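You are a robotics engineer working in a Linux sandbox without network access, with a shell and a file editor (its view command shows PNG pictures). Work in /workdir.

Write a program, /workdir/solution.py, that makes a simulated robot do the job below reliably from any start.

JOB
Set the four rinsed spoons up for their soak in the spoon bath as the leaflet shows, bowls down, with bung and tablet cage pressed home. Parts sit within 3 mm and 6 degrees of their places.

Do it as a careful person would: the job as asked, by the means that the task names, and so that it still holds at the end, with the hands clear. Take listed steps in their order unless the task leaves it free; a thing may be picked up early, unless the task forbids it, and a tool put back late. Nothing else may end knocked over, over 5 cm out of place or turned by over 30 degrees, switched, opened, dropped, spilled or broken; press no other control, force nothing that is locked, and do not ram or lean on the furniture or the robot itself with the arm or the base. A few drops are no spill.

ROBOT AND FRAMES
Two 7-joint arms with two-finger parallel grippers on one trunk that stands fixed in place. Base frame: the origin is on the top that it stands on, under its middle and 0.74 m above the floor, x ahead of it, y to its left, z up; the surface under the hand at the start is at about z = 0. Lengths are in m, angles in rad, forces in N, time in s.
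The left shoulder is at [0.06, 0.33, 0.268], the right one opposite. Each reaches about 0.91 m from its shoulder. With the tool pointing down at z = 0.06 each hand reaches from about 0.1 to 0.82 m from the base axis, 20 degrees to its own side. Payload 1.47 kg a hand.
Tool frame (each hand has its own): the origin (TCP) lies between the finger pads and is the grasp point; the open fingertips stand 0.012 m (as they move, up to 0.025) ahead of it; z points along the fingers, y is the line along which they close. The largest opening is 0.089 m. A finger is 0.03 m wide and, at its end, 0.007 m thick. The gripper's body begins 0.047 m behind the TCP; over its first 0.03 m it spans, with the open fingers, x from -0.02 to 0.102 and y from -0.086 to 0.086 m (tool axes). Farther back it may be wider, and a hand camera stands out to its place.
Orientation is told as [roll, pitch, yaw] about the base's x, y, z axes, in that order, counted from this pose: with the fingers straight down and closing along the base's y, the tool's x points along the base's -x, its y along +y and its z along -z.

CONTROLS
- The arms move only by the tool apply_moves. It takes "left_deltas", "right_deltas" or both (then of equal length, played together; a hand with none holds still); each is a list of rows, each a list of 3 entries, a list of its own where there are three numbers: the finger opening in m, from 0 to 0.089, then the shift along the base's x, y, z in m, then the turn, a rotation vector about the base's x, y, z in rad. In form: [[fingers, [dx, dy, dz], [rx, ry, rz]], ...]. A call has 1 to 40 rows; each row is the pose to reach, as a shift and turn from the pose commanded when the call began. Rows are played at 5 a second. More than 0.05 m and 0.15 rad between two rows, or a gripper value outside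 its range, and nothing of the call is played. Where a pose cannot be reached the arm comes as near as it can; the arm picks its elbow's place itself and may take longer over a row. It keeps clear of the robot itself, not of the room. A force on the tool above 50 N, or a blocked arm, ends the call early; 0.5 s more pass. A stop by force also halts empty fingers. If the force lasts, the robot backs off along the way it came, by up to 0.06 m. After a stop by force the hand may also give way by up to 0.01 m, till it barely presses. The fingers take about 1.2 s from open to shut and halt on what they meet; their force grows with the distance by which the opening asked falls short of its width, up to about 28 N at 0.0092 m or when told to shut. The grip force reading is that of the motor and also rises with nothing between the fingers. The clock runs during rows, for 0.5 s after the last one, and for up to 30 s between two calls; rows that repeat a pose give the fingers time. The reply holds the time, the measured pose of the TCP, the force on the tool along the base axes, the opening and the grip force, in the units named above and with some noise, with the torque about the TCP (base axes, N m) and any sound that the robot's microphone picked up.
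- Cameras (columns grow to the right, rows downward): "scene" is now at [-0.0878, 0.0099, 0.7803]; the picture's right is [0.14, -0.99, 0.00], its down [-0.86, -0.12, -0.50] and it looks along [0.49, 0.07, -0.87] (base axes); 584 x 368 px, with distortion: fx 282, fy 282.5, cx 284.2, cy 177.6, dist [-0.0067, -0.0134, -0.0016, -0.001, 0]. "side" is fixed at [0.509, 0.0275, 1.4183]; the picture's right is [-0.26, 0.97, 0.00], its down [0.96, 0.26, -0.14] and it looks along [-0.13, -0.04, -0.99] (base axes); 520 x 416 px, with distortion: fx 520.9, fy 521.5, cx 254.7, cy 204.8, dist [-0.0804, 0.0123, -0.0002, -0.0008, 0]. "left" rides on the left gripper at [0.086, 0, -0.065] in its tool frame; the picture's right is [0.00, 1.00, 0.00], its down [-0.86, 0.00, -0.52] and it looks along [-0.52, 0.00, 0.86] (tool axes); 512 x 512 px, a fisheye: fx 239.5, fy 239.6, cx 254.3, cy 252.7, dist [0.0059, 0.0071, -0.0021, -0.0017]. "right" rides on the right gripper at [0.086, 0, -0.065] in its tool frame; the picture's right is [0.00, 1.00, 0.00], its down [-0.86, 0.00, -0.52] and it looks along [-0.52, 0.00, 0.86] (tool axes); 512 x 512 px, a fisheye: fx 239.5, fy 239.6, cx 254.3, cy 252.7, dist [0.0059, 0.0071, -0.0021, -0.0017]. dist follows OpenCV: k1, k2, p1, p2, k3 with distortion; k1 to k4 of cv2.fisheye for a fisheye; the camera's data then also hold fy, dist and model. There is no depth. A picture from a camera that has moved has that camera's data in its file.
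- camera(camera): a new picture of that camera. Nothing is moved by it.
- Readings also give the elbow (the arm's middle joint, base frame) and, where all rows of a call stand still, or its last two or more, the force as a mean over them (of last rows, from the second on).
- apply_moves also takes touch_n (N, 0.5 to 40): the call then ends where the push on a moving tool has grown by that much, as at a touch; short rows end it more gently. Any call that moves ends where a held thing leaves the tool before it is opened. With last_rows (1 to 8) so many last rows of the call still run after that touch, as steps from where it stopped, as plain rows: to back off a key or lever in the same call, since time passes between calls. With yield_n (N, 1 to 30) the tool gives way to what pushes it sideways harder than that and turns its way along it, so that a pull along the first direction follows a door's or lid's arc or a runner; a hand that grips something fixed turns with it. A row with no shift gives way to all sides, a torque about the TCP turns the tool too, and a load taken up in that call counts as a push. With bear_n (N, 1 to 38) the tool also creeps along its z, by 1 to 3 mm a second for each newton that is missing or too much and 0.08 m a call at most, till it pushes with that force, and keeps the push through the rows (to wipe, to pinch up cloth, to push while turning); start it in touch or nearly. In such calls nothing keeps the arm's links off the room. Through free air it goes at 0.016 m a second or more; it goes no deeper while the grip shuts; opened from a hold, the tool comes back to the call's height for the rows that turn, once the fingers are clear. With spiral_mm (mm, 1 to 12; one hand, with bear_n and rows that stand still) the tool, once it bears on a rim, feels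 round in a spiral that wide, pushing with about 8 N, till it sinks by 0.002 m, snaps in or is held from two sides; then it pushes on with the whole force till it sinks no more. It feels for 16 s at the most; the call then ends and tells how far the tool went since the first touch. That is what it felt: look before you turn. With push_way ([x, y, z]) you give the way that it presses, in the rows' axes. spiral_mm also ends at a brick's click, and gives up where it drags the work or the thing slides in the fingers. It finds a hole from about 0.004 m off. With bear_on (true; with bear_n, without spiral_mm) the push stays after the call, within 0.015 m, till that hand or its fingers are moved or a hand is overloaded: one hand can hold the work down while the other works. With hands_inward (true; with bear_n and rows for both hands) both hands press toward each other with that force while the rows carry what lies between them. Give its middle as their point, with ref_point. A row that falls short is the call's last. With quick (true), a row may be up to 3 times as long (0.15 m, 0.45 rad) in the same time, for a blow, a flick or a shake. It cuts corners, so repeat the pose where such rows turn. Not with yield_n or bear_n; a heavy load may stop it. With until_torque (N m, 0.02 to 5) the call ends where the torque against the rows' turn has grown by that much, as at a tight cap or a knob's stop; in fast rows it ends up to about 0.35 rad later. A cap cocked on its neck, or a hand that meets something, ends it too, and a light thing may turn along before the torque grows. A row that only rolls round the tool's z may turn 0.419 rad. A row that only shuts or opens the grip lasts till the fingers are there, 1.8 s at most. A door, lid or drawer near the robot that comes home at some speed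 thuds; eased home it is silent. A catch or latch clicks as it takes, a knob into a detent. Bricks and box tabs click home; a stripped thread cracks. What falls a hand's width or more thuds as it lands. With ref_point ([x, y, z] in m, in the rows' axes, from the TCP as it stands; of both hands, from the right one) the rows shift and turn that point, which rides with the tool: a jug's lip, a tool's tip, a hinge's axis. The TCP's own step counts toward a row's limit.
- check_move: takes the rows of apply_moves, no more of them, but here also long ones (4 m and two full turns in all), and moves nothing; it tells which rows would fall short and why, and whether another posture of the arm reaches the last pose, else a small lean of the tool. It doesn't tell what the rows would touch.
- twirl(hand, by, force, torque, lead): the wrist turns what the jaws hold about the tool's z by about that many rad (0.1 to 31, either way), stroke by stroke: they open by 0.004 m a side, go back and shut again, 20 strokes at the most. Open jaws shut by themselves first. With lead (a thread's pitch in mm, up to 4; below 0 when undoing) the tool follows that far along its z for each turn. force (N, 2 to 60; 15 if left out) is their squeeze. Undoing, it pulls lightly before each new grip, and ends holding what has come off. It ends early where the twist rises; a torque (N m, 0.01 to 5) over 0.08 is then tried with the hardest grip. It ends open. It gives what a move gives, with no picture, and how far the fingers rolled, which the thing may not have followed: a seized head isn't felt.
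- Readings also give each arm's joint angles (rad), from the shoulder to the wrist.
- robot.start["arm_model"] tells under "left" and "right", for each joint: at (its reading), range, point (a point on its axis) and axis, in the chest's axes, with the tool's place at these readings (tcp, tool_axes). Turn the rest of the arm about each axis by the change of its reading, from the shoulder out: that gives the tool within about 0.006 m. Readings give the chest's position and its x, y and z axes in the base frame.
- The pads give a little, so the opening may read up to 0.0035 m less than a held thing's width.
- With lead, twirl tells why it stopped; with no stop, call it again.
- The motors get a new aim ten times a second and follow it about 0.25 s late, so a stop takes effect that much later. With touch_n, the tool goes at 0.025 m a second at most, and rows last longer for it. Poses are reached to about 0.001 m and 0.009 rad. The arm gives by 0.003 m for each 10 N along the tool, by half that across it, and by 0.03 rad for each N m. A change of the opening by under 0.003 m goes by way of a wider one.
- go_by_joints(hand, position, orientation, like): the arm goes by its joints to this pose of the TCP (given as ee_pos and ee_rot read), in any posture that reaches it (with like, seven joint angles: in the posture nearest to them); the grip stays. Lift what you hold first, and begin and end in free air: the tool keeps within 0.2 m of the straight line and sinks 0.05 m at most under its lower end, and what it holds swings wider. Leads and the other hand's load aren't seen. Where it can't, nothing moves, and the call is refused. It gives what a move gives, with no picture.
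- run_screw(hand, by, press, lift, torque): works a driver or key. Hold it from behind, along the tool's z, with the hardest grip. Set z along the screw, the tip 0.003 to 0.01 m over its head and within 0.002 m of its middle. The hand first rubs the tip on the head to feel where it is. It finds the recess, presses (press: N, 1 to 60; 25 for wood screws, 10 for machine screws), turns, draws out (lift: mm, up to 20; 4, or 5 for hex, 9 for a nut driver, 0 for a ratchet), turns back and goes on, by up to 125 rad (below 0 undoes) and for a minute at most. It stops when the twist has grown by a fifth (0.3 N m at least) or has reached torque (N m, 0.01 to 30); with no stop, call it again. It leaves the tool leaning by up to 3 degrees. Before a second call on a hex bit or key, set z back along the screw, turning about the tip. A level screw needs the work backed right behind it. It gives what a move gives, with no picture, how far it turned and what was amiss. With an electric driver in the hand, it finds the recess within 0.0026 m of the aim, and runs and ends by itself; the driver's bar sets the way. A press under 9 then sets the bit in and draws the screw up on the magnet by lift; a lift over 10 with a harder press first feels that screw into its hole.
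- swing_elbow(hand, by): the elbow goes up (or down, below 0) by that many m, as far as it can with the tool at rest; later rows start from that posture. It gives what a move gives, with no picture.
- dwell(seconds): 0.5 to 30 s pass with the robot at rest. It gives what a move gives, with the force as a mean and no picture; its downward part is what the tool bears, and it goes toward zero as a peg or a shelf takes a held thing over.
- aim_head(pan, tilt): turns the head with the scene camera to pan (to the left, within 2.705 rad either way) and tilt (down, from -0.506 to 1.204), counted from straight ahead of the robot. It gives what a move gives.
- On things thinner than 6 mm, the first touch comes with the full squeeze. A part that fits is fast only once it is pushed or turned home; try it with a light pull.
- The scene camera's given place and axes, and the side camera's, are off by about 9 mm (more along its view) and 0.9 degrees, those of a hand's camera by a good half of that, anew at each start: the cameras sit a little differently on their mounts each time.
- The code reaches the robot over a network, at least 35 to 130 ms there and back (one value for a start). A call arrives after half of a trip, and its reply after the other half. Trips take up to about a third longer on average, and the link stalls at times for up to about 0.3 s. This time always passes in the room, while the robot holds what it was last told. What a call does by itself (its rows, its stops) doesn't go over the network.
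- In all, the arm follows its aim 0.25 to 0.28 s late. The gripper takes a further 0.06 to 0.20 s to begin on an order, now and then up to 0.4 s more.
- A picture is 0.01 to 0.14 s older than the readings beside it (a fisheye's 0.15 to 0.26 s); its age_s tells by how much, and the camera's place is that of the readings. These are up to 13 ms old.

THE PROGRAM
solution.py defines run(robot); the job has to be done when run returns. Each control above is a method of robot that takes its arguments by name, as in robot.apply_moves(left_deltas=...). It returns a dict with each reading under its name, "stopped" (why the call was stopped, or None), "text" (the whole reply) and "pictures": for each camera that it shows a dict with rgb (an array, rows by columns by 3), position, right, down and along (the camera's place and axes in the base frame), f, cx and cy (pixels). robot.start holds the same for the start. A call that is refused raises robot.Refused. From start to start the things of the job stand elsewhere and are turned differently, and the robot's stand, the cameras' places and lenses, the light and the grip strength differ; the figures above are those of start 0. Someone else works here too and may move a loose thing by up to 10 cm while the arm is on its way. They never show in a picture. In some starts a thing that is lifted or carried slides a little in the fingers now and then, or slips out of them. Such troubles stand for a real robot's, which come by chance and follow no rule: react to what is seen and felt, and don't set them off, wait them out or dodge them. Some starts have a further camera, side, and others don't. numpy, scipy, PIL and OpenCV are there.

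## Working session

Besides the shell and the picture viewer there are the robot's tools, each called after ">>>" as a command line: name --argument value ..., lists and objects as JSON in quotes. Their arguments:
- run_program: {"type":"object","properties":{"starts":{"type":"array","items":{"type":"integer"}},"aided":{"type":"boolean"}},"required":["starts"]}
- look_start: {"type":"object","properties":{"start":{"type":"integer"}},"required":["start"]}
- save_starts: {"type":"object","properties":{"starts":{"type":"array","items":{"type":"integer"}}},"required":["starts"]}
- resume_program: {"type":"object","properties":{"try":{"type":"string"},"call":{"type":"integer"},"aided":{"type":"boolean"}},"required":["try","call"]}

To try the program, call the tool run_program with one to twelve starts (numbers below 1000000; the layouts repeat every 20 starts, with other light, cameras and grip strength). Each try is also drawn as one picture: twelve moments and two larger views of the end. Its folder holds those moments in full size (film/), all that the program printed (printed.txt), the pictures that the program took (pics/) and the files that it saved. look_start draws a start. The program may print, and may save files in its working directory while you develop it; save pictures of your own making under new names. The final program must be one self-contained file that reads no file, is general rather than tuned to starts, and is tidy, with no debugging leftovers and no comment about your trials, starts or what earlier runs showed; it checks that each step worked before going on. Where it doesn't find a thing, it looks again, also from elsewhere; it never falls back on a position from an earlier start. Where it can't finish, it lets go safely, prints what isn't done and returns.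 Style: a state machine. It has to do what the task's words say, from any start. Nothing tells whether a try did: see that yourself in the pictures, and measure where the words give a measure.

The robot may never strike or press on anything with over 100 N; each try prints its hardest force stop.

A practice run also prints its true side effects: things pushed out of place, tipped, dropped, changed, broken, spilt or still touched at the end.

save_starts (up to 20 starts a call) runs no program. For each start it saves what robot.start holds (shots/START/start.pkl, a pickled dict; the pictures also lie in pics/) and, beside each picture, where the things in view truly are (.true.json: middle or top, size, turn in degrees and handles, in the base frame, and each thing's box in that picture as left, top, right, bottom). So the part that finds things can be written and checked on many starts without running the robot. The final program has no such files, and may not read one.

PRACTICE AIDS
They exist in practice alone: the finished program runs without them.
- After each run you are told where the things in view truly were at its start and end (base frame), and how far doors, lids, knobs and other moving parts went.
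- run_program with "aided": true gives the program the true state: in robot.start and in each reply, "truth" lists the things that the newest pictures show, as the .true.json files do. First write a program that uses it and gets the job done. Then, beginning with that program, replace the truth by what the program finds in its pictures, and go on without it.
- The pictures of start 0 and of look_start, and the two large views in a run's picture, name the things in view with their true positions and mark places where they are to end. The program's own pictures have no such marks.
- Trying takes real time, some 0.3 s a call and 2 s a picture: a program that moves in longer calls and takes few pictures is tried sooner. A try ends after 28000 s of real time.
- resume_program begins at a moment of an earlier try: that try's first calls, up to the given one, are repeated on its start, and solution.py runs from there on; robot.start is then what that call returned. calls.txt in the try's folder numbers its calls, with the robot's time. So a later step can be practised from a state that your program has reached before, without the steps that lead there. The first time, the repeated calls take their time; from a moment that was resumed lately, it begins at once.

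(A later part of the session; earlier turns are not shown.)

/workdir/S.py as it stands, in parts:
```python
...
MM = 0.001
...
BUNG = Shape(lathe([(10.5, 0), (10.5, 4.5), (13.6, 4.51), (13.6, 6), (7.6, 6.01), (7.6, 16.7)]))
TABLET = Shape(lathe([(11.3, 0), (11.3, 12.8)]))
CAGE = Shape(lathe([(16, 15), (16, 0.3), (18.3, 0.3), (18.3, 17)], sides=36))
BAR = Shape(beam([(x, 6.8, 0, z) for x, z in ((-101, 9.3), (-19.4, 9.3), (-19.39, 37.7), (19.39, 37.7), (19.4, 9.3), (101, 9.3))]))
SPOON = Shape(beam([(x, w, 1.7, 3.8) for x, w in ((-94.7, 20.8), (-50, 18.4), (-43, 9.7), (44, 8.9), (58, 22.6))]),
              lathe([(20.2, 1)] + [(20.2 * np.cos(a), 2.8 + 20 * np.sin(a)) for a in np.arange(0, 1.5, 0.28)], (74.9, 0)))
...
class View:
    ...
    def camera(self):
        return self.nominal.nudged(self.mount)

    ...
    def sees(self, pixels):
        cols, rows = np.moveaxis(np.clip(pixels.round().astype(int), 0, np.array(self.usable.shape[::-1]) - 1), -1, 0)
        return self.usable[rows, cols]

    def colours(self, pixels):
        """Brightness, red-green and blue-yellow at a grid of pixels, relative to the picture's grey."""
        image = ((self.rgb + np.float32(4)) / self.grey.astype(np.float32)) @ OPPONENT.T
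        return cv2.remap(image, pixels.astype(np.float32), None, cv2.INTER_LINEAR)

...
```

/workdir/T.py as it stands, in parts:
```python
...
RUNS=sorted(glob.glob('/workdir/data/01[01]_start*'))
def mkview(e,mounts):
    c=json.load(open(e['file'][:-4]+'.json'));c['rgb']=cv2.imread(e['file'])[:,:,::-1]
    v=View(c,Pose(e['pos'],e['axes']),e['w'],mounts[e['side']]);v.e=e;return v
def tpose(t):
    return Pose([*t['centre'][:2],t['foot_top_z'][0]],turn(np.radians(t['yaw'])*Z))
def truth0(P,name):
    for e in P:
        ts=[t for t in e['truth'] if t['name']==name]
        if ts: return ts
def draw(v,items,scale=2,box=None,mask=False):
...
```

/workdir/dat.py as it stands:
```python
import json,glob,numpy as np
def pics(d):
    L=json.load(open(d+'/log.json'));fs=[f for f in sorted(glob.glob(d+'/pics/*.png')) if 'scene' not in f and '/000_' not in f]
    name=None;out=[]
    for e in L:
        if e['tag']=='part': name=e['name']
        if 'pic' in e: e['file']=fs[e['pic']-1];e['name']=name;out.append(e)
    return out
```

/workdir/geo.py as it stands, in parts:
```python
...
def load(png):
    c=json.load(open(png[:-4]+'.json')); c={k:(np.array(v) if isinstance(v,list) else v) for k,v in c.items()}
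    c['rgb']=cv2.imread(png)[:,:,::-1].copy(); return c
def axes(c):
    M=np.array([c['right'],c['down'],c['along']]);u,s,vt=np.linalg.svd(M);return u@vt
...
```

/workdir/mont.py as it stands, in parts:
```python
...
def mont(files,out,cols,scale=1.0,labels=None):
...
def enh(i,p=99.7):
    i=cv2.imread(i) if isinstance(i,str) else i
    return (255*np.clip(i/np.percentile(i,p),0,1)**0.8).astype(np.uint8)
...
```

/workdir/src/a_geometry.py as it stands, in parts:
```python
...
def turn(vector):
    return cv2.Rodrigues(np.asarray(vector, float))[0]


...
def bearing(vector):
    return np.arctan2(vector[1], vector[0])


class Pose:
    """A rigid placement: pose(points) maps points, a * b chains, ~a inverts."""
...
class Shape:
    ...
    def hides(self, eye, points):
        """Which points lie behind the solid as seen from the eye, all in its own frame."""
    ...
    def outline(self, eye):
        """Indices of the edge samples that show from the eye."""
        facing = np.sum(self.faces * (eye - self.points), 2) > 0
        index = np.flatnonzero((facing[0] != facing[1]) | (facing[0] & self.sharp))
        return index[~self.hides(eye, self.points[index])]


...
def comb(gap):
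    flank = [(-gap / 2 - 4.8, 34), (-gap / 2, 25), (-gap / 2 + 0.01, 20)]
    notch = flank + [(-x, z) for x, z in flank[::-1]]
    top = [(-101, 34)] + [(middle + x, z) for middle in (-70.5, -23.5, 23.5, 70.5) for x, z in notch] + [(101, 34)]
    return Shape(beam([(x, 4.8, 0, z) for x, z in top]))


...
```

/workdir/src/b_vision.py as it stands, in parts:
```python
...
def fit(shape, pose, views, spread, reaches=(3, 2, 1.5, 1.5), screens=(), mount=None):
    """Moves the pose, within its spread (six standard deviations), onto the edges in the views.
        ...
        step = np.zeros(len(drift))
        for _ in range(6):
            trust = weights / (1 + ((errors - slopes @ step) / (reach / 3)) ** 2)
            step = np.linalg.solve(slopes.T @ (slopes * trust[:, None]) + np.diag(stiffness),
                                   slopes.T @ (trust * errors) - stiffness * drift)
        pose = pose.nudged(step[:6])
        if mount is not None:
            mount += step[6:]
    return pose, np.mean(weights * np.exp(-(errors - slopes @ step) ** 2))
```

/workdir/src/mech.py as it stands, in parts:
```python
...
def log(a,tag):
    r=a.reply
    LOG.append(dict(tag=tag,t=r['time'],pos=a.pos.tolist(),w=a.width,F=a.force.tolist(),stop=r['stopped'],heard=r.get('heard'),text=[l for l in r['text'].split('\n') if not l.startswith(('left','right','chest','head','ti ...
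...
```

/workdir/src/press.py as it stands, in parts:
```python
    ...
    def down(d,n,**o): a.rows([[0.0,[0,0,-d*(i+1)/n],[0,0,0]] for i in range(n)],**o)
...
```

```bash
cd /workdir && cat src/motion.py src/mech.py
```

```text
import numpy as np, cv2
from scipy.spatial.transform import Rotation
UP = np.array([0.0, 0.0, 1.0])
TOOL_DOWN = np.diag([-1.0, 1.0, -1.0])
def wrap(angle): return (angle + np.pi) % (2 * np.pi) - np.pi
def turn(vector): return cv2.Rodrigues(np.asarray(vector, float))[0]
def turn_vector(matrix): return Rotation.from_matrix(matrix).as_rotvec()
def heading(yaw): return np.array([np.cos(yaw), np.sin(yaw), 0.0])
def tool_axes(yaw, pitch=0.0, roll=0.0): return Rotation.from_euler("xyz", [roll, pitch, yaw]).as_matrix() @ TOOL_DOWN
def tip_reach(opening): return np.sqrt(0.055 ** 2 - (opening / 2 - 0.0089) ** 2) - 0.0298
class Arm:
    def __init__(self, robot, side):
        self.robot, self.side = robot, side
        self.model = {k: np.array(v) for k, v in robot.start["arm_model"][side].items()}
        self.chest = np.array(robot.start["chest position"])
        self.shoulder = self.model["point"][0] + self.chest
        self.grip = 0.089
        self.take(robot.start)
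    def take(self, reply):
        self.reply = reply
        self.pos = np.array(reply[self.side + "_ee_pos"])
        roll, pitch, self.yaw = reply[self.side + "_ee_rot"]
        self.axes = tool_axes(self.yaw, pitch, roll)
        self.width = reply[self.side + "_grip_width"]
        self.joints = np.array(reply[self.side + "_joint angles"])
        self.force = np.array(reply.get(self.side + "_mean force", reply[self.side + "_ft_force"]))
        self.torque = np.array(reply[self.side + "_torque"])
        return reply
    def forward(self, joints):
        m, rot, shift, lines = self.model, np.eye(3), self.chest.copy(), []
        for point, axis, angle in zip(m["point"], m["axis"], joints - m["at"]):
            lines.append((rot @ point + shift, rot @ axis))
            step = turn(axis * angle)
            rot, shift = rot @ step, shift + rot @ (point - step @ point)
        pos = rot @ m["tcp"] + shift
        points, axes = map(np.array, zip(*lines))
        return pos, rot @ m["tool_axes"].T, np.vstack([np.cross(axes, pos - points).T, axes.T])
    def posture(self, pos, axes):
        """Joint angles with the elbow as high as the joint limits allow, and their cost."""
        mirror = -self.model["axis"][0][2]
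        bearing = np.arctan2(*(pos - self.shoulder)[1::-1])
        yaw = np.arctan2(-axes[0, 1], axes[1, 1])
        low, high = self.model["range"].T + np.array([[0.1], [-0.1]])
        best = (np.inf, None)
        for swivel in (0.0, -0.7):
            q = np.array([-mirror * bearing - swivel, -0.3, swivel, 2.2, swivel / 2, 1.2, mirror * wrap(yaw - bearing + np.pi)])
            for step in range(40):
                p, r, jac = self.forward(q)
                error = np.r_[pos - p, cv2.Rodrigues(axes @ r.T)[0].ravel()]
                weight = np.array([0, 0, 1, 0, 1, 0, 0]) + 400.0 * ((q < low) | (q > high))
                wish = np.where(weight > 1, np.clip(q, low, high), 0) - q
                dq = np.linalg.solve(1e6 * jac.T @ jac + np.diag(weight + 2), 1e6 * jac.T @ error + weight * wish)
                q = q + dq * min(1.0, 0.4 / np.abs(dq).max())
                if np.abs(dq).max() < 0.004:
                    break
            excess = np.maximum(low - q, q - high).max()
            if np.linalg.norm(error) < 0.002 and excess < 0.06:
                cost = q[2] ** 2 + q[4] ** 2 + 4 * max(0, abs(q[6]) - 2.5) + 4 * max(0, 0.9 - q[3]) + 2 * max(0, q[3] - 2.8)
                best = min(best, (cost, q), key=lambda b: b[0])
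                if cost < 0.3:
                    break
        return best
    def rows(self, rows, **options):
        return self.take(self.robot.apply_moves(**{self.side + "_deltas": rows}, **options))
    def move(self, pos, axes=None, grip=None, step=0.03, rest=0, **options):
        self.grip = self.grip if grip is None else grip
        shift = np.asarray(pos) - self.pos
        spin = np.zeros(3) if axes is None else turn_vector(axes @ self.axes.T)
        count = int(min(40 - rest, max(np.linalg.norm(shift) / step, np.linalg.norm(spin) / 0.12) + 1))
        parts = [(i + 1) / count for i in range(count)] + [1.0] * rest
        return self.rows([[float(self.grip), (shift * k).tolist(), (spin * k).tolist()] for k in parts], **options)
    def swing(self, pos, axes):
        cost, joints = self.posture(np.asarray(pos), axes)
        angles = Rotation.from_matrix(axes @ TOOL_DOWN).as_euler("xyz")
        return self.take(self.robot.go_by_joints(hand=self.side, position=list(map(float, pos)), orientation=angles.tolist(), like=joints.tolist()))
import json
CAMERA = np.array([0.086, 0.0, -0.065])
LOG=[]
def truth(robot,name):
    t=[t for t in robot.camera(camera='scene')['truth'] if t['name']==name] or [t for t in robot.start['truth'] if t['name']==name]
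    t.sort(key=lambda t:-t['centre'][1]);return t
def log(a,tag):
    r=a.reply
    LOG.append(dict(tag=tag,t=r['time'],pos=a.pos.tolist(),w=a.width,F=a.force.tolist(),stop=r['stopped'],heard=r.get('heard'),text=[l for l in r['text'].split('\n') if not l.startswith(('left','right','chest','head','time'))]))
def settle(a,pos,axes):
    for i in range(2):
        a.move(pos,axes,rest=1)
        if np.linalg.norm(a.pos-pos)<0.0007: break
def park(a):
    s=np.sign(a.shoulder[1]);a.swing([0.30,0.50*s,0.36],tool_axes(s*1.9))
N=[0]
def snap(a,tag):
    a.take(a.robot.dwell(seconds=0.5));r=a.robot.camera(camera=a.side);c=r['pictures'][a.side]
    N[0]+=1;f='v%03d.jpg'%N[0]
    LOG.append(dict(tag=tag,pic=N[0],side=a.side,t=a.reply['time'],pos=a.pos.tolist(),axes=a.axes.tolist(),w=a.width,truth=r['truth'],eye=list(map(float,c['position']))))
    return r['truth']
def look_from(a,eye,rel,pitch,tag):
    bearing=np.arctan2(*(eye-a.shoulder)[1::-1])
    axes=tool_axes(bearing+rel,pitch);a.swing(eye-axes@CAMERA,axes);snap(a,tag)
def run(robot):
    try: job(robot)
    finally: json.dump(LOG,open('log.json','w'))
def job(robot):
    A={s:Arm(robot,s) for s in ('left','right')}
    for a in A.values(): park(a)
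    b=truth(robot,'spoon bath')[0];c=np.array(b['centre'])*[1,1,0]
    for a in A.values():
        s=np.sign(a.shoulder[1])
        for eye,rel,pitch in (([.40,.38*s,.37],2.2,.3),([.30,.2*s,.35],np.pi,.2),([.44,.16*s,.35],1.5,.3),([.27,0,.34],2.2,.3)):
            look_from(a,np.array(eye),rel*s,pitch,'survey')
        bearing=np.arctan2(*(c-a.shoulder)[1::-1])
        for rel,d,h,pitch in ((1.0,.07,.20,0),(2.4,.0,.24,.45),(3.9,.07,.19,0),(5.2,.02,.22,.3)):
            look_from(a,c-d*heading(bearing+rel*s)+h*UP,rel*s,pitch,'calib')
        park(a)
    jobs=[('drain bung',(50.3,9.05),.016,8,15,.040),('sterilising tablet',(-48.3,-16),.023,5.5,11.5,.045),('tablet cage',(-48.3,-16),.037,4,10,.058),
      ('blue comb',(0,33),.005,12,18,.028),('white comb',(0,-67),.005,12,18,.028),
      ('white dosing spoon',(-70.5,12),.0095,21.5,23.5,.028),('brown dosing spoon',(-23.5,12),.0095,21.5,23.5,.028),('brown dosing spoon',(23.5,12),.0095,21.5,23.5,.028),('red dosing spoon',(70.5,12),.0095,21.5,23.5,.028),
      ('steel weight bar',(0,-17),.0065,14,45,.028)]
    last=None
    for name,(bx,by),w,tip,tip2,op in jobs:
      try:
        tt=sorted(robot.camera(camera='scene')['truth'],key=lambda t:-t['centre'][1])
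        b=([t for t in tt if t['name']=='spoon bath']+[b])[0];bc=np.array(b['centre'])*[1,1,0]
        t=[t for t in tt+robot.start['truth'] if t['name']==name and np.linalg.norm((np.array(t['centre'])-bc)[:2])>.12][0]
        LOG.append(dict(tag='part',name=name,thing=t))
        c=np.array(t['centre'])*[1,1,0]
        a=A['left' if c[1]>0 else 'right']
        if last not in (None,a): park(last)
        last=a;a.move(a.pos,grip=op)
        eye=c+UP*.36;d=eye-a.shoulder;d[2]=0;r=np.linalg.norm(d);eye+=d/r*(np.clip(r,.33,.5)-r)
        s=np.sign(a.shoulder[1])
        a.move([a.pos[0],a.pos[1],max(a.pos[2],.25)])
        look_from(a,eye,2.4*s,.3,'stereo')
        if 'spoon' not in name or 'white' in name:
          p=a.pos
          for k in ([.05,0,0],[0,-.05*s,0]): a.move(p+k);snap(a,'stereo')
        for attempt in range(2):
          ba=np.radians(b['yaw'])
          c=np.array(t['centre'])*[1,1,0];ya=np.radians(t['yaw'])
          if 'spoon' in name: c=c+.012*heading(ya)
          g=c+UP*(tip/1000+tip_reach(w)+(t['foot_top_z'][0] if 'spoon' not in name else 0))
          d=bc+turn(UP*ba)@np.array([bx,by,0])/1000+UP*(tip2/1000+tip_reach(w))
          pref=np.arctan2(c[1],c[0]-.3)
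          if w>.012: opts=[(y,y2) for y in np.arange(8)*np.pi/4 for y2 in [y,y+1.5]]
          elif 'spoon' in name: opts=[(ya+k,ba+np.pi/2+k) for k in (0,np.pi)]
          else: opts=[(ya+k,ba+j) for k in (0,np.pi) for j in (0,np.pi)]
          y1,y2=min(opts,key=lambda o:a.posture(g,tool_axes(o[0]))[0]+a.posture(d,tool_axes(o[1]))[0]+(1.5*abs(wrap(o[0]-pref)) if w>.012 else 0)+.05*abs(wrap(o[0]-o[1])))
          R1,R2=tool_axes(y1),tool_axes(y2)
          a.swing([g[0],g[1],.25],R1)
          a.move(g+UP*.11,R1,touch_n=None) if 0 else a.move(g+UP*.11,R1);snap(a,'hover')
          a.move(g+UP*.05,R1,rest=1);ts=[u for u in snap(a,'near') if u['name']==name]
          t2=min(ts,key=lambda u:np.linalg.norm(np.subtract(u['centre'],t['centre']))) if ts else t
          if np.linalg.norm(np.subtract(t2['centre'],t['centre']))<.003: break
          LOG.append(dict(tag='moved',was=t,now=t2));t=t2;a.move(g+UP*.2)
        a.move(g+UP*.02,R1)
        a.move(g,R1,step=.004,touch_n=5);log(a,'down')
        settle(a,g,R1)
        a.move(a.pos,grip=0.0);a.move(a.pos,rest=1);log(a,'grip');snap(a,'gripped')
        def lost(tag):
            log(a,tag);stop=a.reply['stopped'];snap(a,tag)
            if a.width<w/2:
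                a.take(robot.dwell(seconds=2));snap(a,'lost');print(name,'LOST',tag,a.pos,stop);a.move([a.pos[0],a.pos[1],.25],grip=.05);snap(a,'lost2');return True
        a.move([g[0],g[1],.115],R1,step=.015)
        if lost('lift'): continue
        a.swing([d[0],d[1],.125],R2)
        if lost('swing'): continue
        settle(a,d+UP*(.02 if w>.012 else .05 if 'comb' in name else .035),R2)
        if lost('above'): continue
        u=[u for u in LOG[-1]['truth'] if u['name']==name]
        if u:
            u=min(u,key=lambda u:np.linalg.norm(np.subtract(u['centre'],a.pos)));off=(np.array(u['centre'])-a.pos)@R2-(np.array(t['centre'])-g)@R1
            if np.linalg.norm(off)>.002: d=d-R2@(off*[1,0,1]);settle(a,np.array([d[0],d[1],a.pos[2]]),R2)
        a.move(d-UP*.003,R2,step=.002,touch_n=4);log(a,'touch');LOG[-1]['left']=(a.pos-d).tolist()
        if name in('drain bung','tablet cage'):
            a.rows([[0.0,[0,0,0],[0,0,0]]]*8,bear_n=10);log(a,'bear');a.move(a.pos+UP*.003)
        a.move(a.pos+UP*.0005,grip=w+.009,rest=3);log(a,'open')
        a.move([a.pos[0],a.pos[1],.12],R2,step=.015);snap(a,'after')
      except Exception as e: print(name,'ERR',repr(e)[:100])
    a.move(a.pos+UP*.07,grip=.089);snap(a,'end')
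    park(last)
```

```bash
cd /workdir && cat mont.py t_cal.py t_fit.py t_col.py && python3 -c "
import pickle;c=pickle.load(open('cal.pkl','rb'));print(type(c),list(c)[:2] if isinstance(c,dict) else len(c))" 2>&1 | tail -3; ls shots/0 shots/0/pics; cat shots/0/pics/000_scene.true.json | head -c 2500
```

```text
import cv2,numpy as np,sys
def mont(files,out,cols,scale=1.0,labels=None):
    ims=[cv2.imread(f) if isinstance(f,str) else f for f in files]
    ims=[cv2.resize(i,None,fx=scale,fy=scale,interpolation=cv2.INTER_CUBIC if scale>1 else cv2.INTER_AREA) for i in ims]
    h=max(i.shape[0] for i in ims);w=max(i.shape[1] for i in ims)
    rows=(len(ims)+cols-1)//cols
    M=np.zeros((rows*h,cols*w,3),np.uint8)
    for k,i in enumerate(ims):
        r,c=divmod(k,cols);M[r*h:r*h+i.shape[0],c*w:c*w+i.shape[1]]=i
        if labels: cv2.putText(M,str(labels[k]),(c*w+4,r*h+18),0,0.6,(0,255,255),2)
    cv2.imwrite(out,M)
def enh(i,p=99.7):
    i=cv2.imread(i) if isinstance(i,str) else i
    return (255*np.clip(i/np.percentile(i,p),0,1)**0.8).astype(np.uint8)
def grid(im,res,c0,sg=(1,-1),step=0.01,col=(0,0,255),lab=1):
    h,w=im.shape[:2];o=im.copy()
    for ax,n in ((0,w),(1,h)):
        lo,hi=sorted((c0[ax]-n/2*res,c0[ax]+n/2*res))
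        for k in range(int(np.ceil(lo/step)),int(hi/step)+1):
            q=int(round(n/2+sg[ax]*(k*step-c0[ax])/res))
            cv2.line(o,(q,0) if ax==0 else (0,q),(q,h) if ax==0 else (w,q),col,1)
            if k%lab==0: cv2.putText(im,f'{k*step*1000:.0f}',(q+1,12) if ax==0 else (1,q-2),0,0.4,(0,255,255),1)
    return cv2.addWeighted(im,0.7,o,0.3,0)
from T import *
out={};rs=[]
DR=Shape(lathe([(10.85, 10.4), (10.85, 10.5)]));RG=Shape(lathe([(14.8,6),(14.8, 9), (12.5,9),(12.5,6)]))
for d in RUNS:
    P=pics(d);b=tpose(truth0(P,'spoon bath')[0]);M={s:np.zeros(6) for s in('left','right')};B={}
    for s in M:
        V=[mkview(e,M) for e in P if e['side']==s and e['tag'] in('calib','survey')];t=time.time()
        b2=b.nudged(np.r_[np.random.randn(2)*.003,0,0,0,np.random.randn()*.03])
        p,q0=fit(FLOOR_MARKS,b2,V,[.01,.01,.0002,.0002,.0002,.1],(12,10,8,6,4,3),mount=M[s])
        p,q=fit(BATH,p,V,[.01,.01,.002,.002,.002,.1],(4,3,2,1.5,1.5),mount=M[s]);B[s]=p
        r=[]
        for sh,c in((DR,DRAIN),(RG,RING)):
            u,k=fit(sh,p*Pose([c[0]*MM,c[1]*MM,0]),V[4:],[.01,.01,.01,1e-4,1e-4,1e-4],(2,2,1.5,1.5));r+=list((~p*u).pos*1000)+[k]
        rs.append(r)
        print(d[-8:],s[0],(M[s]*1000).round(1),(b.offset(p)*1000).round(1),round(q0,2),round(q,2),np.round(r,1))
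    out[d]=(M,B)
print(np.mean(rs,0),np.std(rs,0))
pickle.dump(out,open('cal.pkl','wb'))
from T import *
CAL=pickle.load(open('cal.pkl','rb'));ims=[];R={}
for d in RUNS:
    P=pics(d);M,B=CAL[d]
    for g in groups(P):
        t=part_truth(g);n=g[0]['name']
        if t is None or t['tilt'] not in(0,180): continue
        V=[mkview(e,M) for e in g if e['tag'] in('stereo','hover','near')]
        p0=tpose(t);sp=[.005,.005,.005,.03,.03,.05]
        p,q=fit(SH[n],p0,V[:-1],sp);p,q=fit(SH[n],p,V[-3:],sp)
        R.setdefault(n,[]).append(np.r_[(p.pos-p0.pos)*1000,np.degrees(p0.offset(p)[3:]),q])
        if d.endswith(sys.argv[1]) and len(R[n])<99 and n not in [i[0] for i in ims]:
            v=mkview([e for e in g if e['tag']=='gripped'][0],M)
            ims.append((n,draw(V[-1],[(SH[n],p)],3,(300,900)),draw(v,[(SH[n],p)],2,(240,900))))
for n,r in R.items(): print(n[:10],len(r),np.mean(r,0),np.std(r,0),np.min(r,0)[-1].round(2))
cv2.imwrite('pics/a.png',np.hstack([i[1] for i in ims if 'brown' not in i[0] and 'white d' not in i[0]]))
from T import *
CAL=pickle.load(open('cal.pkl','rb'));R={}
SH['green bottle cap']=Shape(lathe([(19,0),(19,15)]));SH['spoon bath']=BATH
for d in RUNS:
    P=pics(d);M,B=CAL[d];T={}
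    for e in P:
        if e['tag'] in('survey',):
            v=mkview(e,M)
            for t in e['truth']:
                if t['name'] in SH:
                    p=tpose(t);sh=SH[t['name']];pts=sh.skin[~sh.hides((~p)(v.camera.pos),sh.skin)&~sh.hides(Z*5,sh.skin)];px=v.pixels(p(pts));px=px[v.sees(px)]
                    if len(px)<5 or np.linalg.norm((p.pos-v.camera.pos)[:2])>.25: continue
                    c=v.colours(px[None])[0];f=np.c_[np.log(c[:,0]),c[:,1:]/(c[:,:1]+.15)]
                    R.setdefault(t['name'],[]).append(np.median(f,0))
for n,r in R.items(): print(n[:14].ljust(14),len(r),np.percentile(r,5,0),np.median(r,0),np.percentile(r,95,0))
<class 'dict'> ['/workdir/data/010_start2', '/workdir/data/011_start10']
shots/0:
pics
start.pkl

shots/0/pics:
000_left.json
000_left.png
000_left.true.json
000_right.json
000_right.png
000_right.true.json
000_scene.json
000_scene.png
000_scene.true.json
000_side.json
000_side.png
000_side.true.json
{"time_s": 0.0, "things": [{"name": "spoon bath", "centre": [0.282, 0.022, 0.026], "size": [0.21, 0.214, 0.052], "yaw": -107.0, "tilt": 0, "foot_top_z": [0.0, 0.052], "box": [253, 154, 350, 246]}, {"name": "sterilising tablet", "centre": [0.466, -0.031, 0.007], "size": [0.023, 0.023, 0.013], "yaw": -120.0, "tilt": 0, "foot_top_z": [0.0, 0.013], "box": [320, 150, 327, 158]}, {"name": "blue comb", "centre": [0.334, 0.18, 0.021], "size": [0.202, 0.005, 0.034], "yaw": 0.0, "tilt": 0, "foot_top_z": [0.004, 0.038], "box": [246, 150, 260, 210]}, {"name": "white comb", "centre": [0.334, 0.225, 0.021], "size": [0.202, 0.005, 0.034], "yaw": 0.0, "tilt": 0, "foot_top_z": [0.004, 0.038], "box": [231, 148, 248, 209]}, {"name": "steel weight bar", "centre": [0.367, 0.308, 0.019], "size": [0.202, 0.008, 0.038], "yaw": -15.0, "tilt":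 0, "foot_top_z": [0.0, 0.038], "box": [201, 145, 234, 194]}, {"name": "white dosing spoon", "centre": [0.334, -0.207, 0.034], "size": [0.19, 0.039, 0.022], "yaw": 0.0, "tilt": 180, "foot_top_z": [0.023, 0.045], "box": [372, 165, 386, 222]}, {"name": "brown dosing spoon", "centre": [0.334, -0.317, 0.034], "size": [0.19, 0.039, 0.022], "yaw": 0.0, "tilt": 180, "foot_top_z": [0.023, 0.045], "box": [407, 169, 424, 226]}, {"name": "brown dosing spoon", "centre": [0.334, -0.152, 0.034], "size": [0.19, 0.039, 0.022], "yaw": 0.0, "tilt": 180, "foot_top_z": [0.023, 0.045], "box": [354, 163, 367, 219]}, {"name": "red dosing spoon", "centre": [0.334, -0.262, 0.034], "size": [0.19, 0.039, 0.022], "yaw": 0.0, "tilt": 180, "foot_top_z": [0.023, 0.045], "box": [389, 167, 405, 224]}, {"name": "drain bung", "centre": [0.515, -0.161, 0.008], "size": [0.027, 0.027, 0.017], "yaw": 136.0, "tilt": 0, "foot_top_z": [0.0, 0.017], "box": [359, 143, 367, 150]}, {"name": "tablet cage", "centre": [0.591, 0.338, 0.009], "size": [0.037, 0.037, 0.017], "yaw": 83.0, "tilt": 0, "foot_top_z": [0.0, 0.017], "box": [219, 110, 231, 121]}, {"name": "handle board", "centre": [0.449, 0.435, 0.089], "size": [0.173, 0.005, 0.17], "yaw": 0.0, "tilt": 0, "foot_top_z": [0.004, 0.174], "box": [164, 98, 195, 165]}, {"name": "short divider", "centre": [0.449, 0.475, 0.037], "size": [0.113, 0.005, 0.066], "yaw": 0.0, "tilt": 0, "foot_top_z": [0.004, 0.07], "box": [164, 118, 176, 156]}, {"name": "short divider", "centre": [0.449, 0.515, 0.037], "size": [0.113, 0.005, 0.066], "yaw": 0.0, "tilt": 0, "foot_top_z": [0.004, 0.07], "box": [152, 117, 171, 155]}, {"name": "green bottle cap", "centre
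```

View /workdir/start0/pics/000_scene.png

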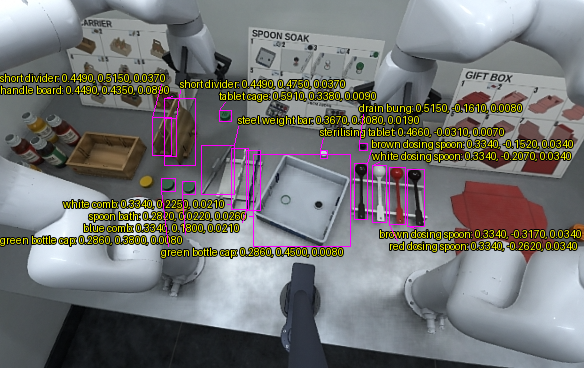

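```bash
cd /workdir && cat > t_show.py <<'E'
from T import *
d=[r for r in RUNS if r.endswith(sys.argv[1])][0]
P=pics(d)
mont([enh(e['file']) for e in P if e['tag']=='survey'],'pics/a.png',4,1.0)
E
python3 t_show.py start6
```

```text
(no output)
```

View /workdir/pics/a.png

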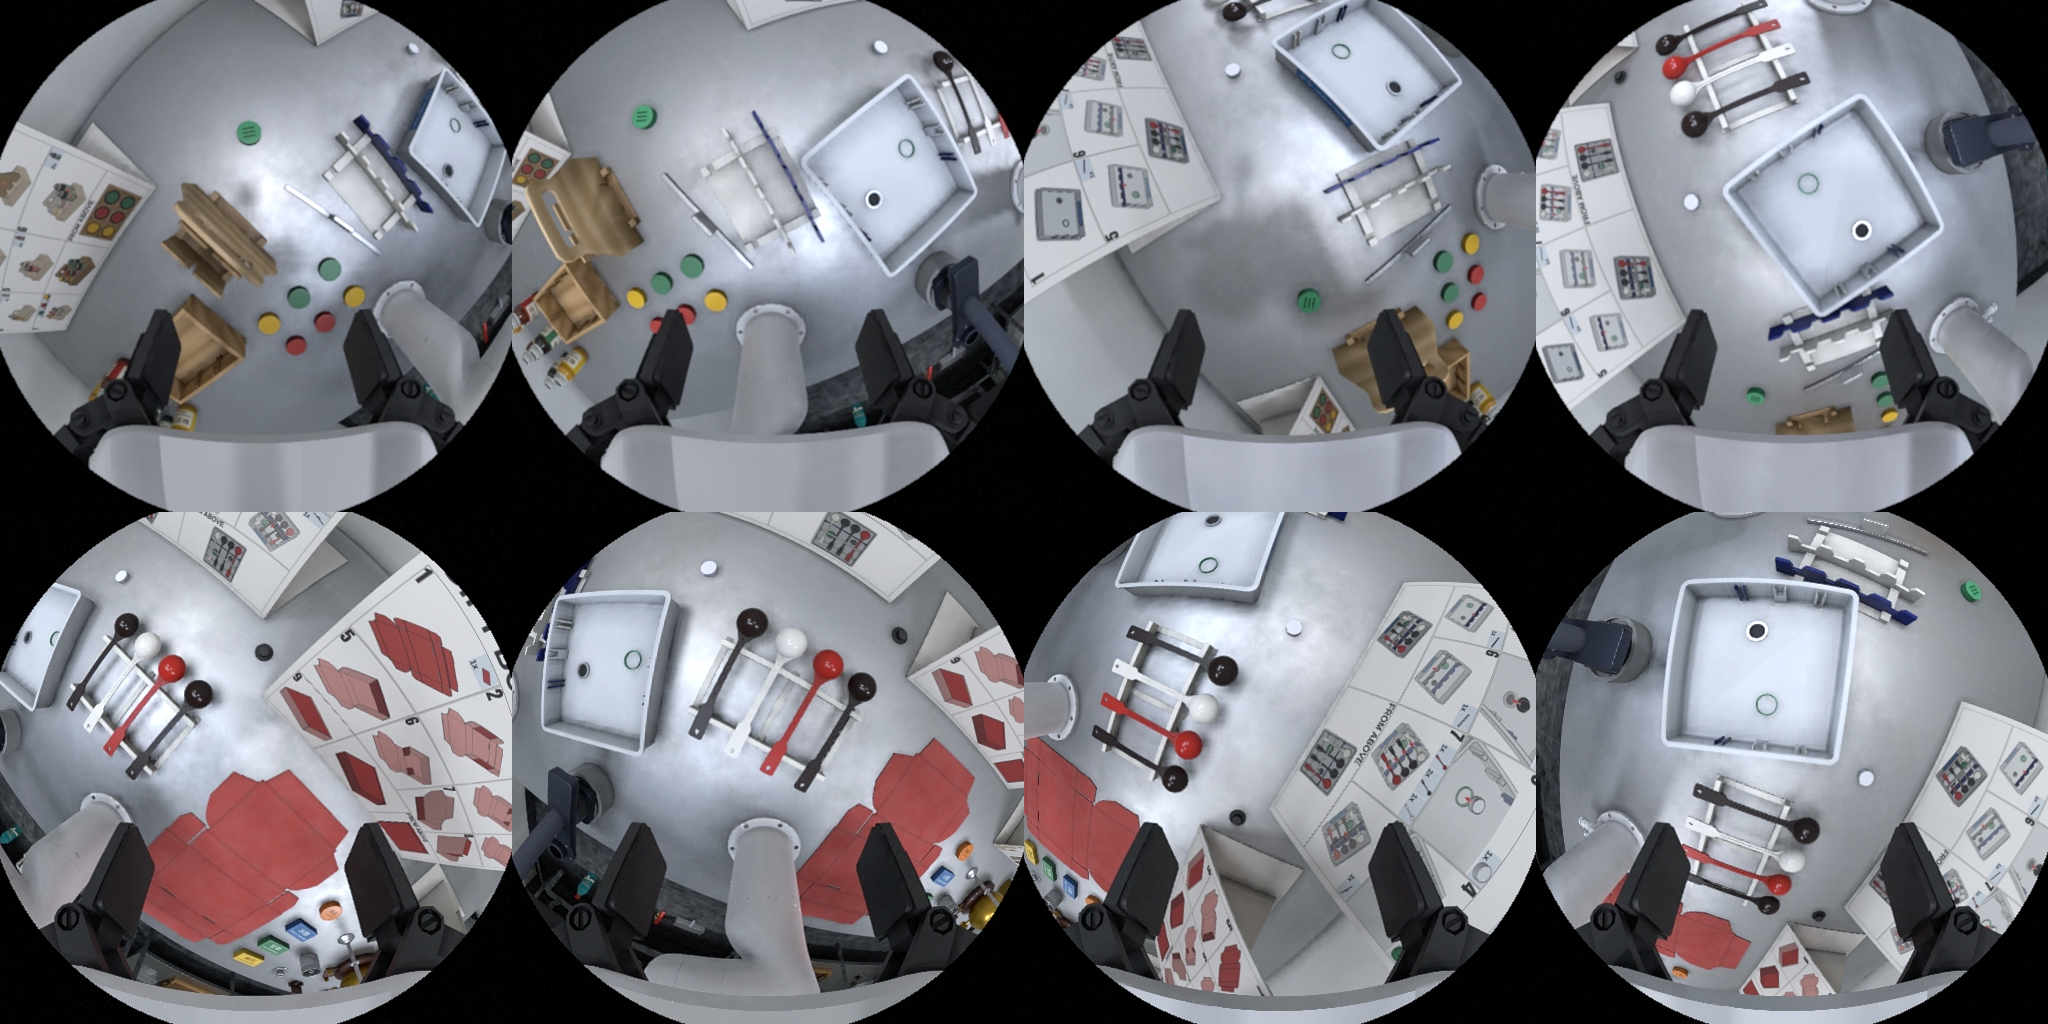

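```bash
cd /workdir && cat > src/c_search.py <<'E'


# ---------------------------------------------------------------- finding things

CELL = 2.5 * MM


def tone(colours):
    """Log brightness and two hues from a view's colours."""
    light = np.maximum(colours[..., :1], 0.02)
    return np.concatenate([np.log(light + 0.03), colours[..., 1:] / (light + 0.15)], -1)


def likeness(tones, colour):
    """1 where the tones lie between the colour's two limits, falling to 0 outside."""
    low, high = np.array(colour, np.float32)
    outside = np.maximum(low - tones, 0) + np.maximum(tones - high, 0)
    return np.exp(-np.sum((outside / np.array([0.3, 0.1, 0.1], np.float32)) ** 2, -1))


class Overhead:
    """A view redrawn as if its camera looked straight down."""
    HALF, FOCUS = 260, 190

    def __init__(self, view):
        self.eye = view.camera.pos
        across = np.arange(-self.HALF, self.HALF) / self.FOCUS
        pixels = view.pixels(self.eye + np.stack([*np.meshgrid(across, across), -np.ones((len(across),) * 2)], -1))
        self.tones = tone(view.colours(pixels))
        self.valid = cv2.erode(view.sees(pixels).astype(np.float32), np.ones((3, 3)))

    def features(self, blur):
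        """Edge direction (as a doubled angle), tones and validity, all weighted by validity."""
        gx, gy = (cv2.Sobel(self.tones, -1, *order, scale=1 / 8) for order in ((1, 0), (0, 1)))
        xx, xy, yy = (np.sum(a * b, 2) for a, b in ((gx, gx), (gx, gy), (gy, gy)))
        edges = cv2.GaussianBlur(np.dstack([xx - yy, 2 * xy]) / (xx + yy + 0.025 ** 2)[..., None], (0, 0), blur)
        return np.dstack([edges, self.tones, np.ones_like(xx)]) * self.valid[..., None]

    def onto(self, image, corner, size, height):
        """The image laid on a level grid at that height."""
        scale = self.FOCUS / (self.eye[2] - height)
        warp = np.c_[np.eye(2) * CELL * scale, self.HALF + (corner - self.eye[:2]) * scale]
        return cv2.warpAffine(image, warp, size, flags=cv2.INTER_LINEAR | cv2.WARP_INVERSE_MAP)


class Chart:
    """What several views agree on, level by level, over a rectangle of the table."""
    LEVEL, BORDER = 4 * MM, 64

    def __init__(self, views, low, high, blur=0.7):
        self.low = np.array(low[:2], float)
        self.size = ((np.array(high[:2]) - self.low) / CELL).astype(int) + 1
        self.layers = [(sheet, sheet.features(blur)) for sheet in map(Overhead, views)]
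        self.levels = {}

    def level(self, index):
        if index not in self.levels:
            total = sum(sheet.onto(image, self.low - self.BORDER * CELL, (self.size + 2 * self.BORDER).tolist(), index * self.LEVEL)
                        for sheet, image in self.layers)
            count = total[..., 5:]
            self.levels[index] = (total[..., :2] / (count + 0.15 * len(self.layers) ** 0.5)).transpose(2, 0, 1).copy(), \
                total[..., 2:5] / (count + 1e-3)
        return self.levels[index]

    def search(self, shape, colour, attitudes, yaws, count):
        """The best places, apart from each other, for the shape in any of the attitudes and yaws."""
        best, choice = np.zeros(self.size[::-1], np.float32), np.zeros(self.size[::-1], int)
        poses, alike = [], {}
        for attitude in attitudes:
            eye = (~attitude)([1e-3, 2e-3, 10])
            index = shape.outline(eye)
            index = index[np.hypot(*(shape.tangents[index] @ attitude.axes.T)[:, :2].T) > 0.7]
            index = index[np.linspace(0, len(index) - 1, 40).astype(int)]
            skin = shape.skin[~shape.hides(eye, shape.skin)][:12 if colour else 0]
            for yaw in yaws:
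                pose = Pose(axes=turn(yaw * Z)) * attitude
                doubled = 2 * bearing(pose.axes @ shape.tangents[index].T)
                score = np.zeros_like(best)
                for (level, window), angle in zip(self.windows(pose(shape.points[index])), doubled):
                    for layer, weight in zip(self.level(level)[0], (np.cos(angle), np.sin(angle))):
                        cv2.scaleAdd(layer[window], -weight / len(index), score, score)
                if colour:
                    match = np.zeros_like(best)
                    for level, window in self.windows(pose(skin)):
                        if level not in alike:
                            alike[level] = likeness(self.level(level)[1], colour)
                        match += alike[level][window]
                    score *= 0.2 + 0.8 * match / len(skin)
                choice[score > best] = len(poses)
                np.maximum(best, score, out=best)
                poses.append(pose)
        rows, cols = np.nonzero((best == cv2.dilate(best, np.ones((7, 7)))) & (best > 0))
        return [(poses[choice[rows[i], cols[i]]] + [*(self.low + CELL * np.array([cols[i], rows[i]])), 0], best[rows[i], cols[i]])
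                for i in np.argsort(-best[rows, cols])[:count]]

    def windows(self, points):
        for col, row, level in (points / [CELL, CELL, self.LEVEL] + [self.BORDER, self.BORDER, 0]).round().astype(int):
            yield level, np.s_[row:row + self.size[1], col:col + self.size[0]]
E
cat > t_search.py <<'E'
from T import *
CAL=pickle.load(open('cal.pkl','rb'))
WH=[(.1,-.04,-.08),(1.,.04,.06)]
K={'drain bung':(BUNG,[(-3,-.05,-.05),(-.7,.05,.06)],[0],[0]),'sterilising tablet':(TABLET,[(.2,-.04,-.06),(1,.04,.08)],[0],[0]),
'tablet cage':(CAGE,[(-.8,-.8,-.2),(.1,-.4,.05)],[0],[0]),'blue comb':(comb(12.4),[(-1.5,-.1,.2),(-.2,.05,.9)],[2],np.arange(0,180,2)),
'white comb':(comb(22.7),WH,[2],np.arange(0,180,2)),'steel weight bar':(BAR,[(-.3,-.04,-.05),(1,.04,.06)],[0,4],np.arange(0,180,2)),
'white dosing spoon':(SPOON,WH,[23],np.arange(0,360,3)),'brown dosing spoon':(SPOON,[(-3,.0,-.1),(-.7,.15,.03)],[23],np.arange(0,360,3)),'red dosing spoon':(SPOON,[(-1,.6,-.7),(0,1.3,-.3)],[23],np.arange(0,360,3))}
for d in RUNS:
    P=pics(d);M,B=CAL[d];t=time.time()
    V=[mkview(e,M) for e in P if e['tag']=='survey']
    C=Chart(V,(.03,-.55),(.72,.55));o=[]
    for n,(sh,col,zs,yaws) in K.items():
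        r=C.search(sh,col,[Pose(z*MM*Z) for z in zs],np.radians(yaws),8)
        for tt in truth0(P,n):
            e=[np.linalg.norm((p.pos-tpose(tt).pos)[:2]) for p,s in r];i=int(np.argmin(e))
            others=[s for p,s in r if min(np.linalg.norm((p.pos-tpose(u).pos)[:2]) for u in truth0(P,n))>.02]
            o.append('%d:%d %.2f/%.2f'%(i,e[i]*1000,r[i][1],others[0] if others else 0))
    print(d[-7:],' | '.join(o),round(time.time()-t,1))
E
python3 t_search.py
```

```text
_start2 0:1 0.59/0.25 | 0:1 0.68/0.58 | 0:0 0.75/0.68 | 0:1 0.45/0.27 | 0:1 0.46/0.41 | 6:0 0.55/0.60 | 0:1 0.50/0.42 | 1:1 0.62/0.23 | 0:1 0.68/0.23 | 0:1 0.63/0.24 4.0
start10 0:2 0.58/0.30 | 0:0 0.75/0.58 | 0:0 0.80/0.65 | 0:1 0.54/0.31 | 1:1 0.41/0.43 | 0:1 0.61/0.59 | 0:1 0.49/0.35 | 1:1 0.54/0.24 | 0:1 0.64/0.24 | 0:1 0.61/0.22 3.4
start14 0:1 0.57/0.28 | 1:1 0.49/0.57 | 0:1 0.76/0.72 | 0:1 0.53/0.29 | 0:2 0.39/0.35 | 0:296 0.57/0.57 | 0:1 0.46/0.36 | 1:1 0.54/0.25 | 0:1 0.58/0.25 | 0:4 0.60/0.22 3.4
start17 0:1 0.40/0.24 | 0:0 0.70/0.60 | 0:1 0.82/0.70 | 0:1 0.55/0.30 | 1:1 0.40/0.43 | 4:2 0.55/0.57 | 0:1 0.49/0.38 | 1:4 0.57/0.27 | 0:1 0.60/0.27 | 0:1 0.61/0.22 3.5
_start4 0:1 0.61/0.22 | 0:1 0.65/0.58 | 0:1 0.83/0.68 | 0:1 0.56/0.31 | 0:1 0.44/0.36 | 1:1 0.55/0.57 | 0:1 0.51/0.39 | 1:1 0.60/0.24 | 0:1 0.63/0.24 | 0:1 0.64/0.24 3.6
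_start5 0:2 0.54/0.26 | 0:1 0.70/0.64 | 0:1 0.77/0.61 | 0:2 0.48/0.34 | 0:1 0.38/0.37 | 2:1 0.50/0.59 | 0:1 0.52/0.38 | 1:4 0.56/0.39 | 0:4 0.61/0.39 | 0:1 0.56/0.25 3.6
_start6 0:1 0.60/0.25 | 0:2 0.69/0.59 | 0:1 0.80/0.72 | 0:1 0.53/0.30 | 0:1 0.38/0.32 | 1:0 0.56/0.57 | 0:1 0.49/0.36 | 1:1 0.55/0.25 | 0:1 0.65/0.25 | 0:4 0.61/0.24 3.5
_start7 0:2 0.51/0.20 | 0:1 0.73/0.62 | 0:0 0.79/0.66 | 0:1 0.54/0.30 | 2:1 0.40/0.44 | 1:1 0.57/0.60 | 0:1 0.51/0.39 | 1:3 0.56/0.28 | 0:4 0.60/0.28 | 0:3 0.60/0.26 3.7
```

```bash
cd /workdir && python3 - <<'E'
s=open('src/b_vision.py').read()
s=s.replace("""    return pose, np.mean(weights * np.exp(-(errors - slopes @ step) ** 2))
""","""    confirmed = weights * np.exp(-(errors - slopes @ step) ** 2)
    lengthwise = np.concatenate([np.abs(tangents[:, 0]) > 0.95 for _, _, tangents in shown])
    return pose, np.sqrt(np.prod([confirmed[group].sum() / (group.sum() + 3) for group in (lengthwise, ~lengthwise)]))
""")
open('src/b_vision.py','w').write(s)
s=open('t_search.py').read()
s=s[:s.index('for d in RUNS')]
open('K.py','w').write(s)
E
cat > t_search.py <<'E'
from K import *
for d in RUNS:
    P=pics(d);M,B=CAL[d];t=time.time()
    V=[mkview(e,M) for e in P if e['tag']=='survey']
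    C=Chart(V,(.03,-.55),(.72,.55));o=[]
    for n,(sh,col,zs,yaws) in list(K.items())[:7]:
        r=C.search(sh,col,[Pose(z*MM*Z) for z in zs],np.radians(yaws),60)
        r=[(p,s) for p,s in r if np.abs((~B['left'])(p.pos)[:2]).max()>.12][:8]
        f=[]
        for p,s in r:
            W=sorted(V,key=lambda v:np.linalg.norm(v.camera.pos-p.pos))[:5]
            f.append(fit(sh,p,W,[.004,.004,.002,.003,.003,.03],(3,2,1.5))+(s,))
        for tt in truth0(P,n):
            e=[np.linalg.norm((p.pos-tpose(tt).pos)[:2]) for p,q,s in f];i=int(np.argmin(e))
            others=max([(q,s) for p,q,s in f if min(np.linalg.norm((p.pos-tpose(u).pos)[:2]) for u in truth0(P,n))>.02])
            o.append('%d:%d %.2f*%.2f/%.2f*%.2f'%(i,e[i]*1000,f[i][1],f[i][2],*others))
    print(d[-3:],' | '.join(o).replace('0.','.'),round(time.time()-t,1))
E
python3 t_search.py
```

```text
rt2 0:0 .54*.59/.30*.10 | 0:1 .58*.68/.25*.27 | 0:0 .74*.75/.71*.16 | 0:0 .43*.45/.28*.27 | 0:0 .41*.46/.31*.35 | 4:0 .40*.55/.12*.55 | 0:0 .56*.50/.37*.30 6.7
t10 0:0 .66*.58/.37*.23 | 0:0 .68*.75/.22*.26 | 0:1 .72*.80/.72*.16 | 0:0 .46*.54/.31*.27 | 0:1 .42*.41/.14*.35 | 0:1 .38*.61/.18*.56 | 0:1 .54*.49/.17*.32 6.8
t14 0:0 .63*.57/.21*.13 | 0:1 .62*.49/.28*.35 | 0:1 .79*.76/.74*.16 | 0:1 .48*.53/.31*.29 | 0:1 .49*.39/.33*.31 | 0:296 .10*.57/.20*.54 | 0:0 .49*.46/.36*.29 7.1
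t17 0:0 .45*.40/.19*.18 | 0:0 .58*.70/.28*.35 | 0:0 .77*.82/.72*.16 | 0:0 .48*.55/.32*.28 | 0:0 .41*.40/.27*.33 | 2:0 .48*.55/.18*.54 | 0:2 .52*.49/.37*.31 7.6
rt4 0:1 .64*.61/.18*.15 | 0:0 .69*.65/.28*.25 | 0:0 .77*.83/.75*.16 | 0:0 .49*.56/.33*.28 | 0:0 .46*.44/.31*.36 | 1:0 .40*.55/.19*.55 | 0:1 .53*.51/.37*.29 10.7
rt5 0:0 .60*.54/.35*.09 | 0:0 .57*.70/.26*.24 | 0:0 .76*.77/.68*.15 | 0:1 .48*.48/.32*.30 | 0:0 .40*.38/.28*.31 | 1:0 .41*.50/.19*.49 | 0:0 .53*.52/.19*.31 8.1
rt6 0:0 .63*.60/.19*.18 | 0:0 .58*.69/.25*.33 | 0:0 .70*.80/.72*.16 | 0:0 .43*.53/.28*.30 | 0:1 .39*.38/.26*.32 | 0:1 .43*.56/.20*.41 | 0:0 .53*.49/.37*.30 6.9
rt7 0:0 .65*.51/.20*.20 | 0:2 .52*.73/.20*.28 | 0:1 .69*.79/.67*.63 | 0:0 .42*.54/.27*.30 | 0:1 .37*.40/.28*.30 | 0:1 .32*.57/.14*.53 | 0:1 .52*.51/.37*.32 8.6
```

```bash
cd /workdir && cat > t_show.py <<'E'
from T import *
CAL=pickle.load(open('cal.pkl','rb'))
d=[r for r in RUNS if r.endswith(sys.argv[1])][0]
P=pics(d);M,B=CAL[d];t=truth0(P,'steel weight bar')[0];print(t)
mont([draw(mkview(e,M),[(BAR,tpose(t)+[0,0,0])],1) if 0 else enh(e['file']) for e in P if e['tag']=='survey' and e['side']=='left'],'pics/a.png',4,1.0)
E
python3 t_show.py start14
```

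```text
{'name': 'steel weight bar', 'centre': [0.247, 0.365, 0.019], 'size': [0.202, 0.008, 0.038], 'yaw': 6.0, 'tilt': 0, 'foot_top_z': [0.0, 0.038]}
```

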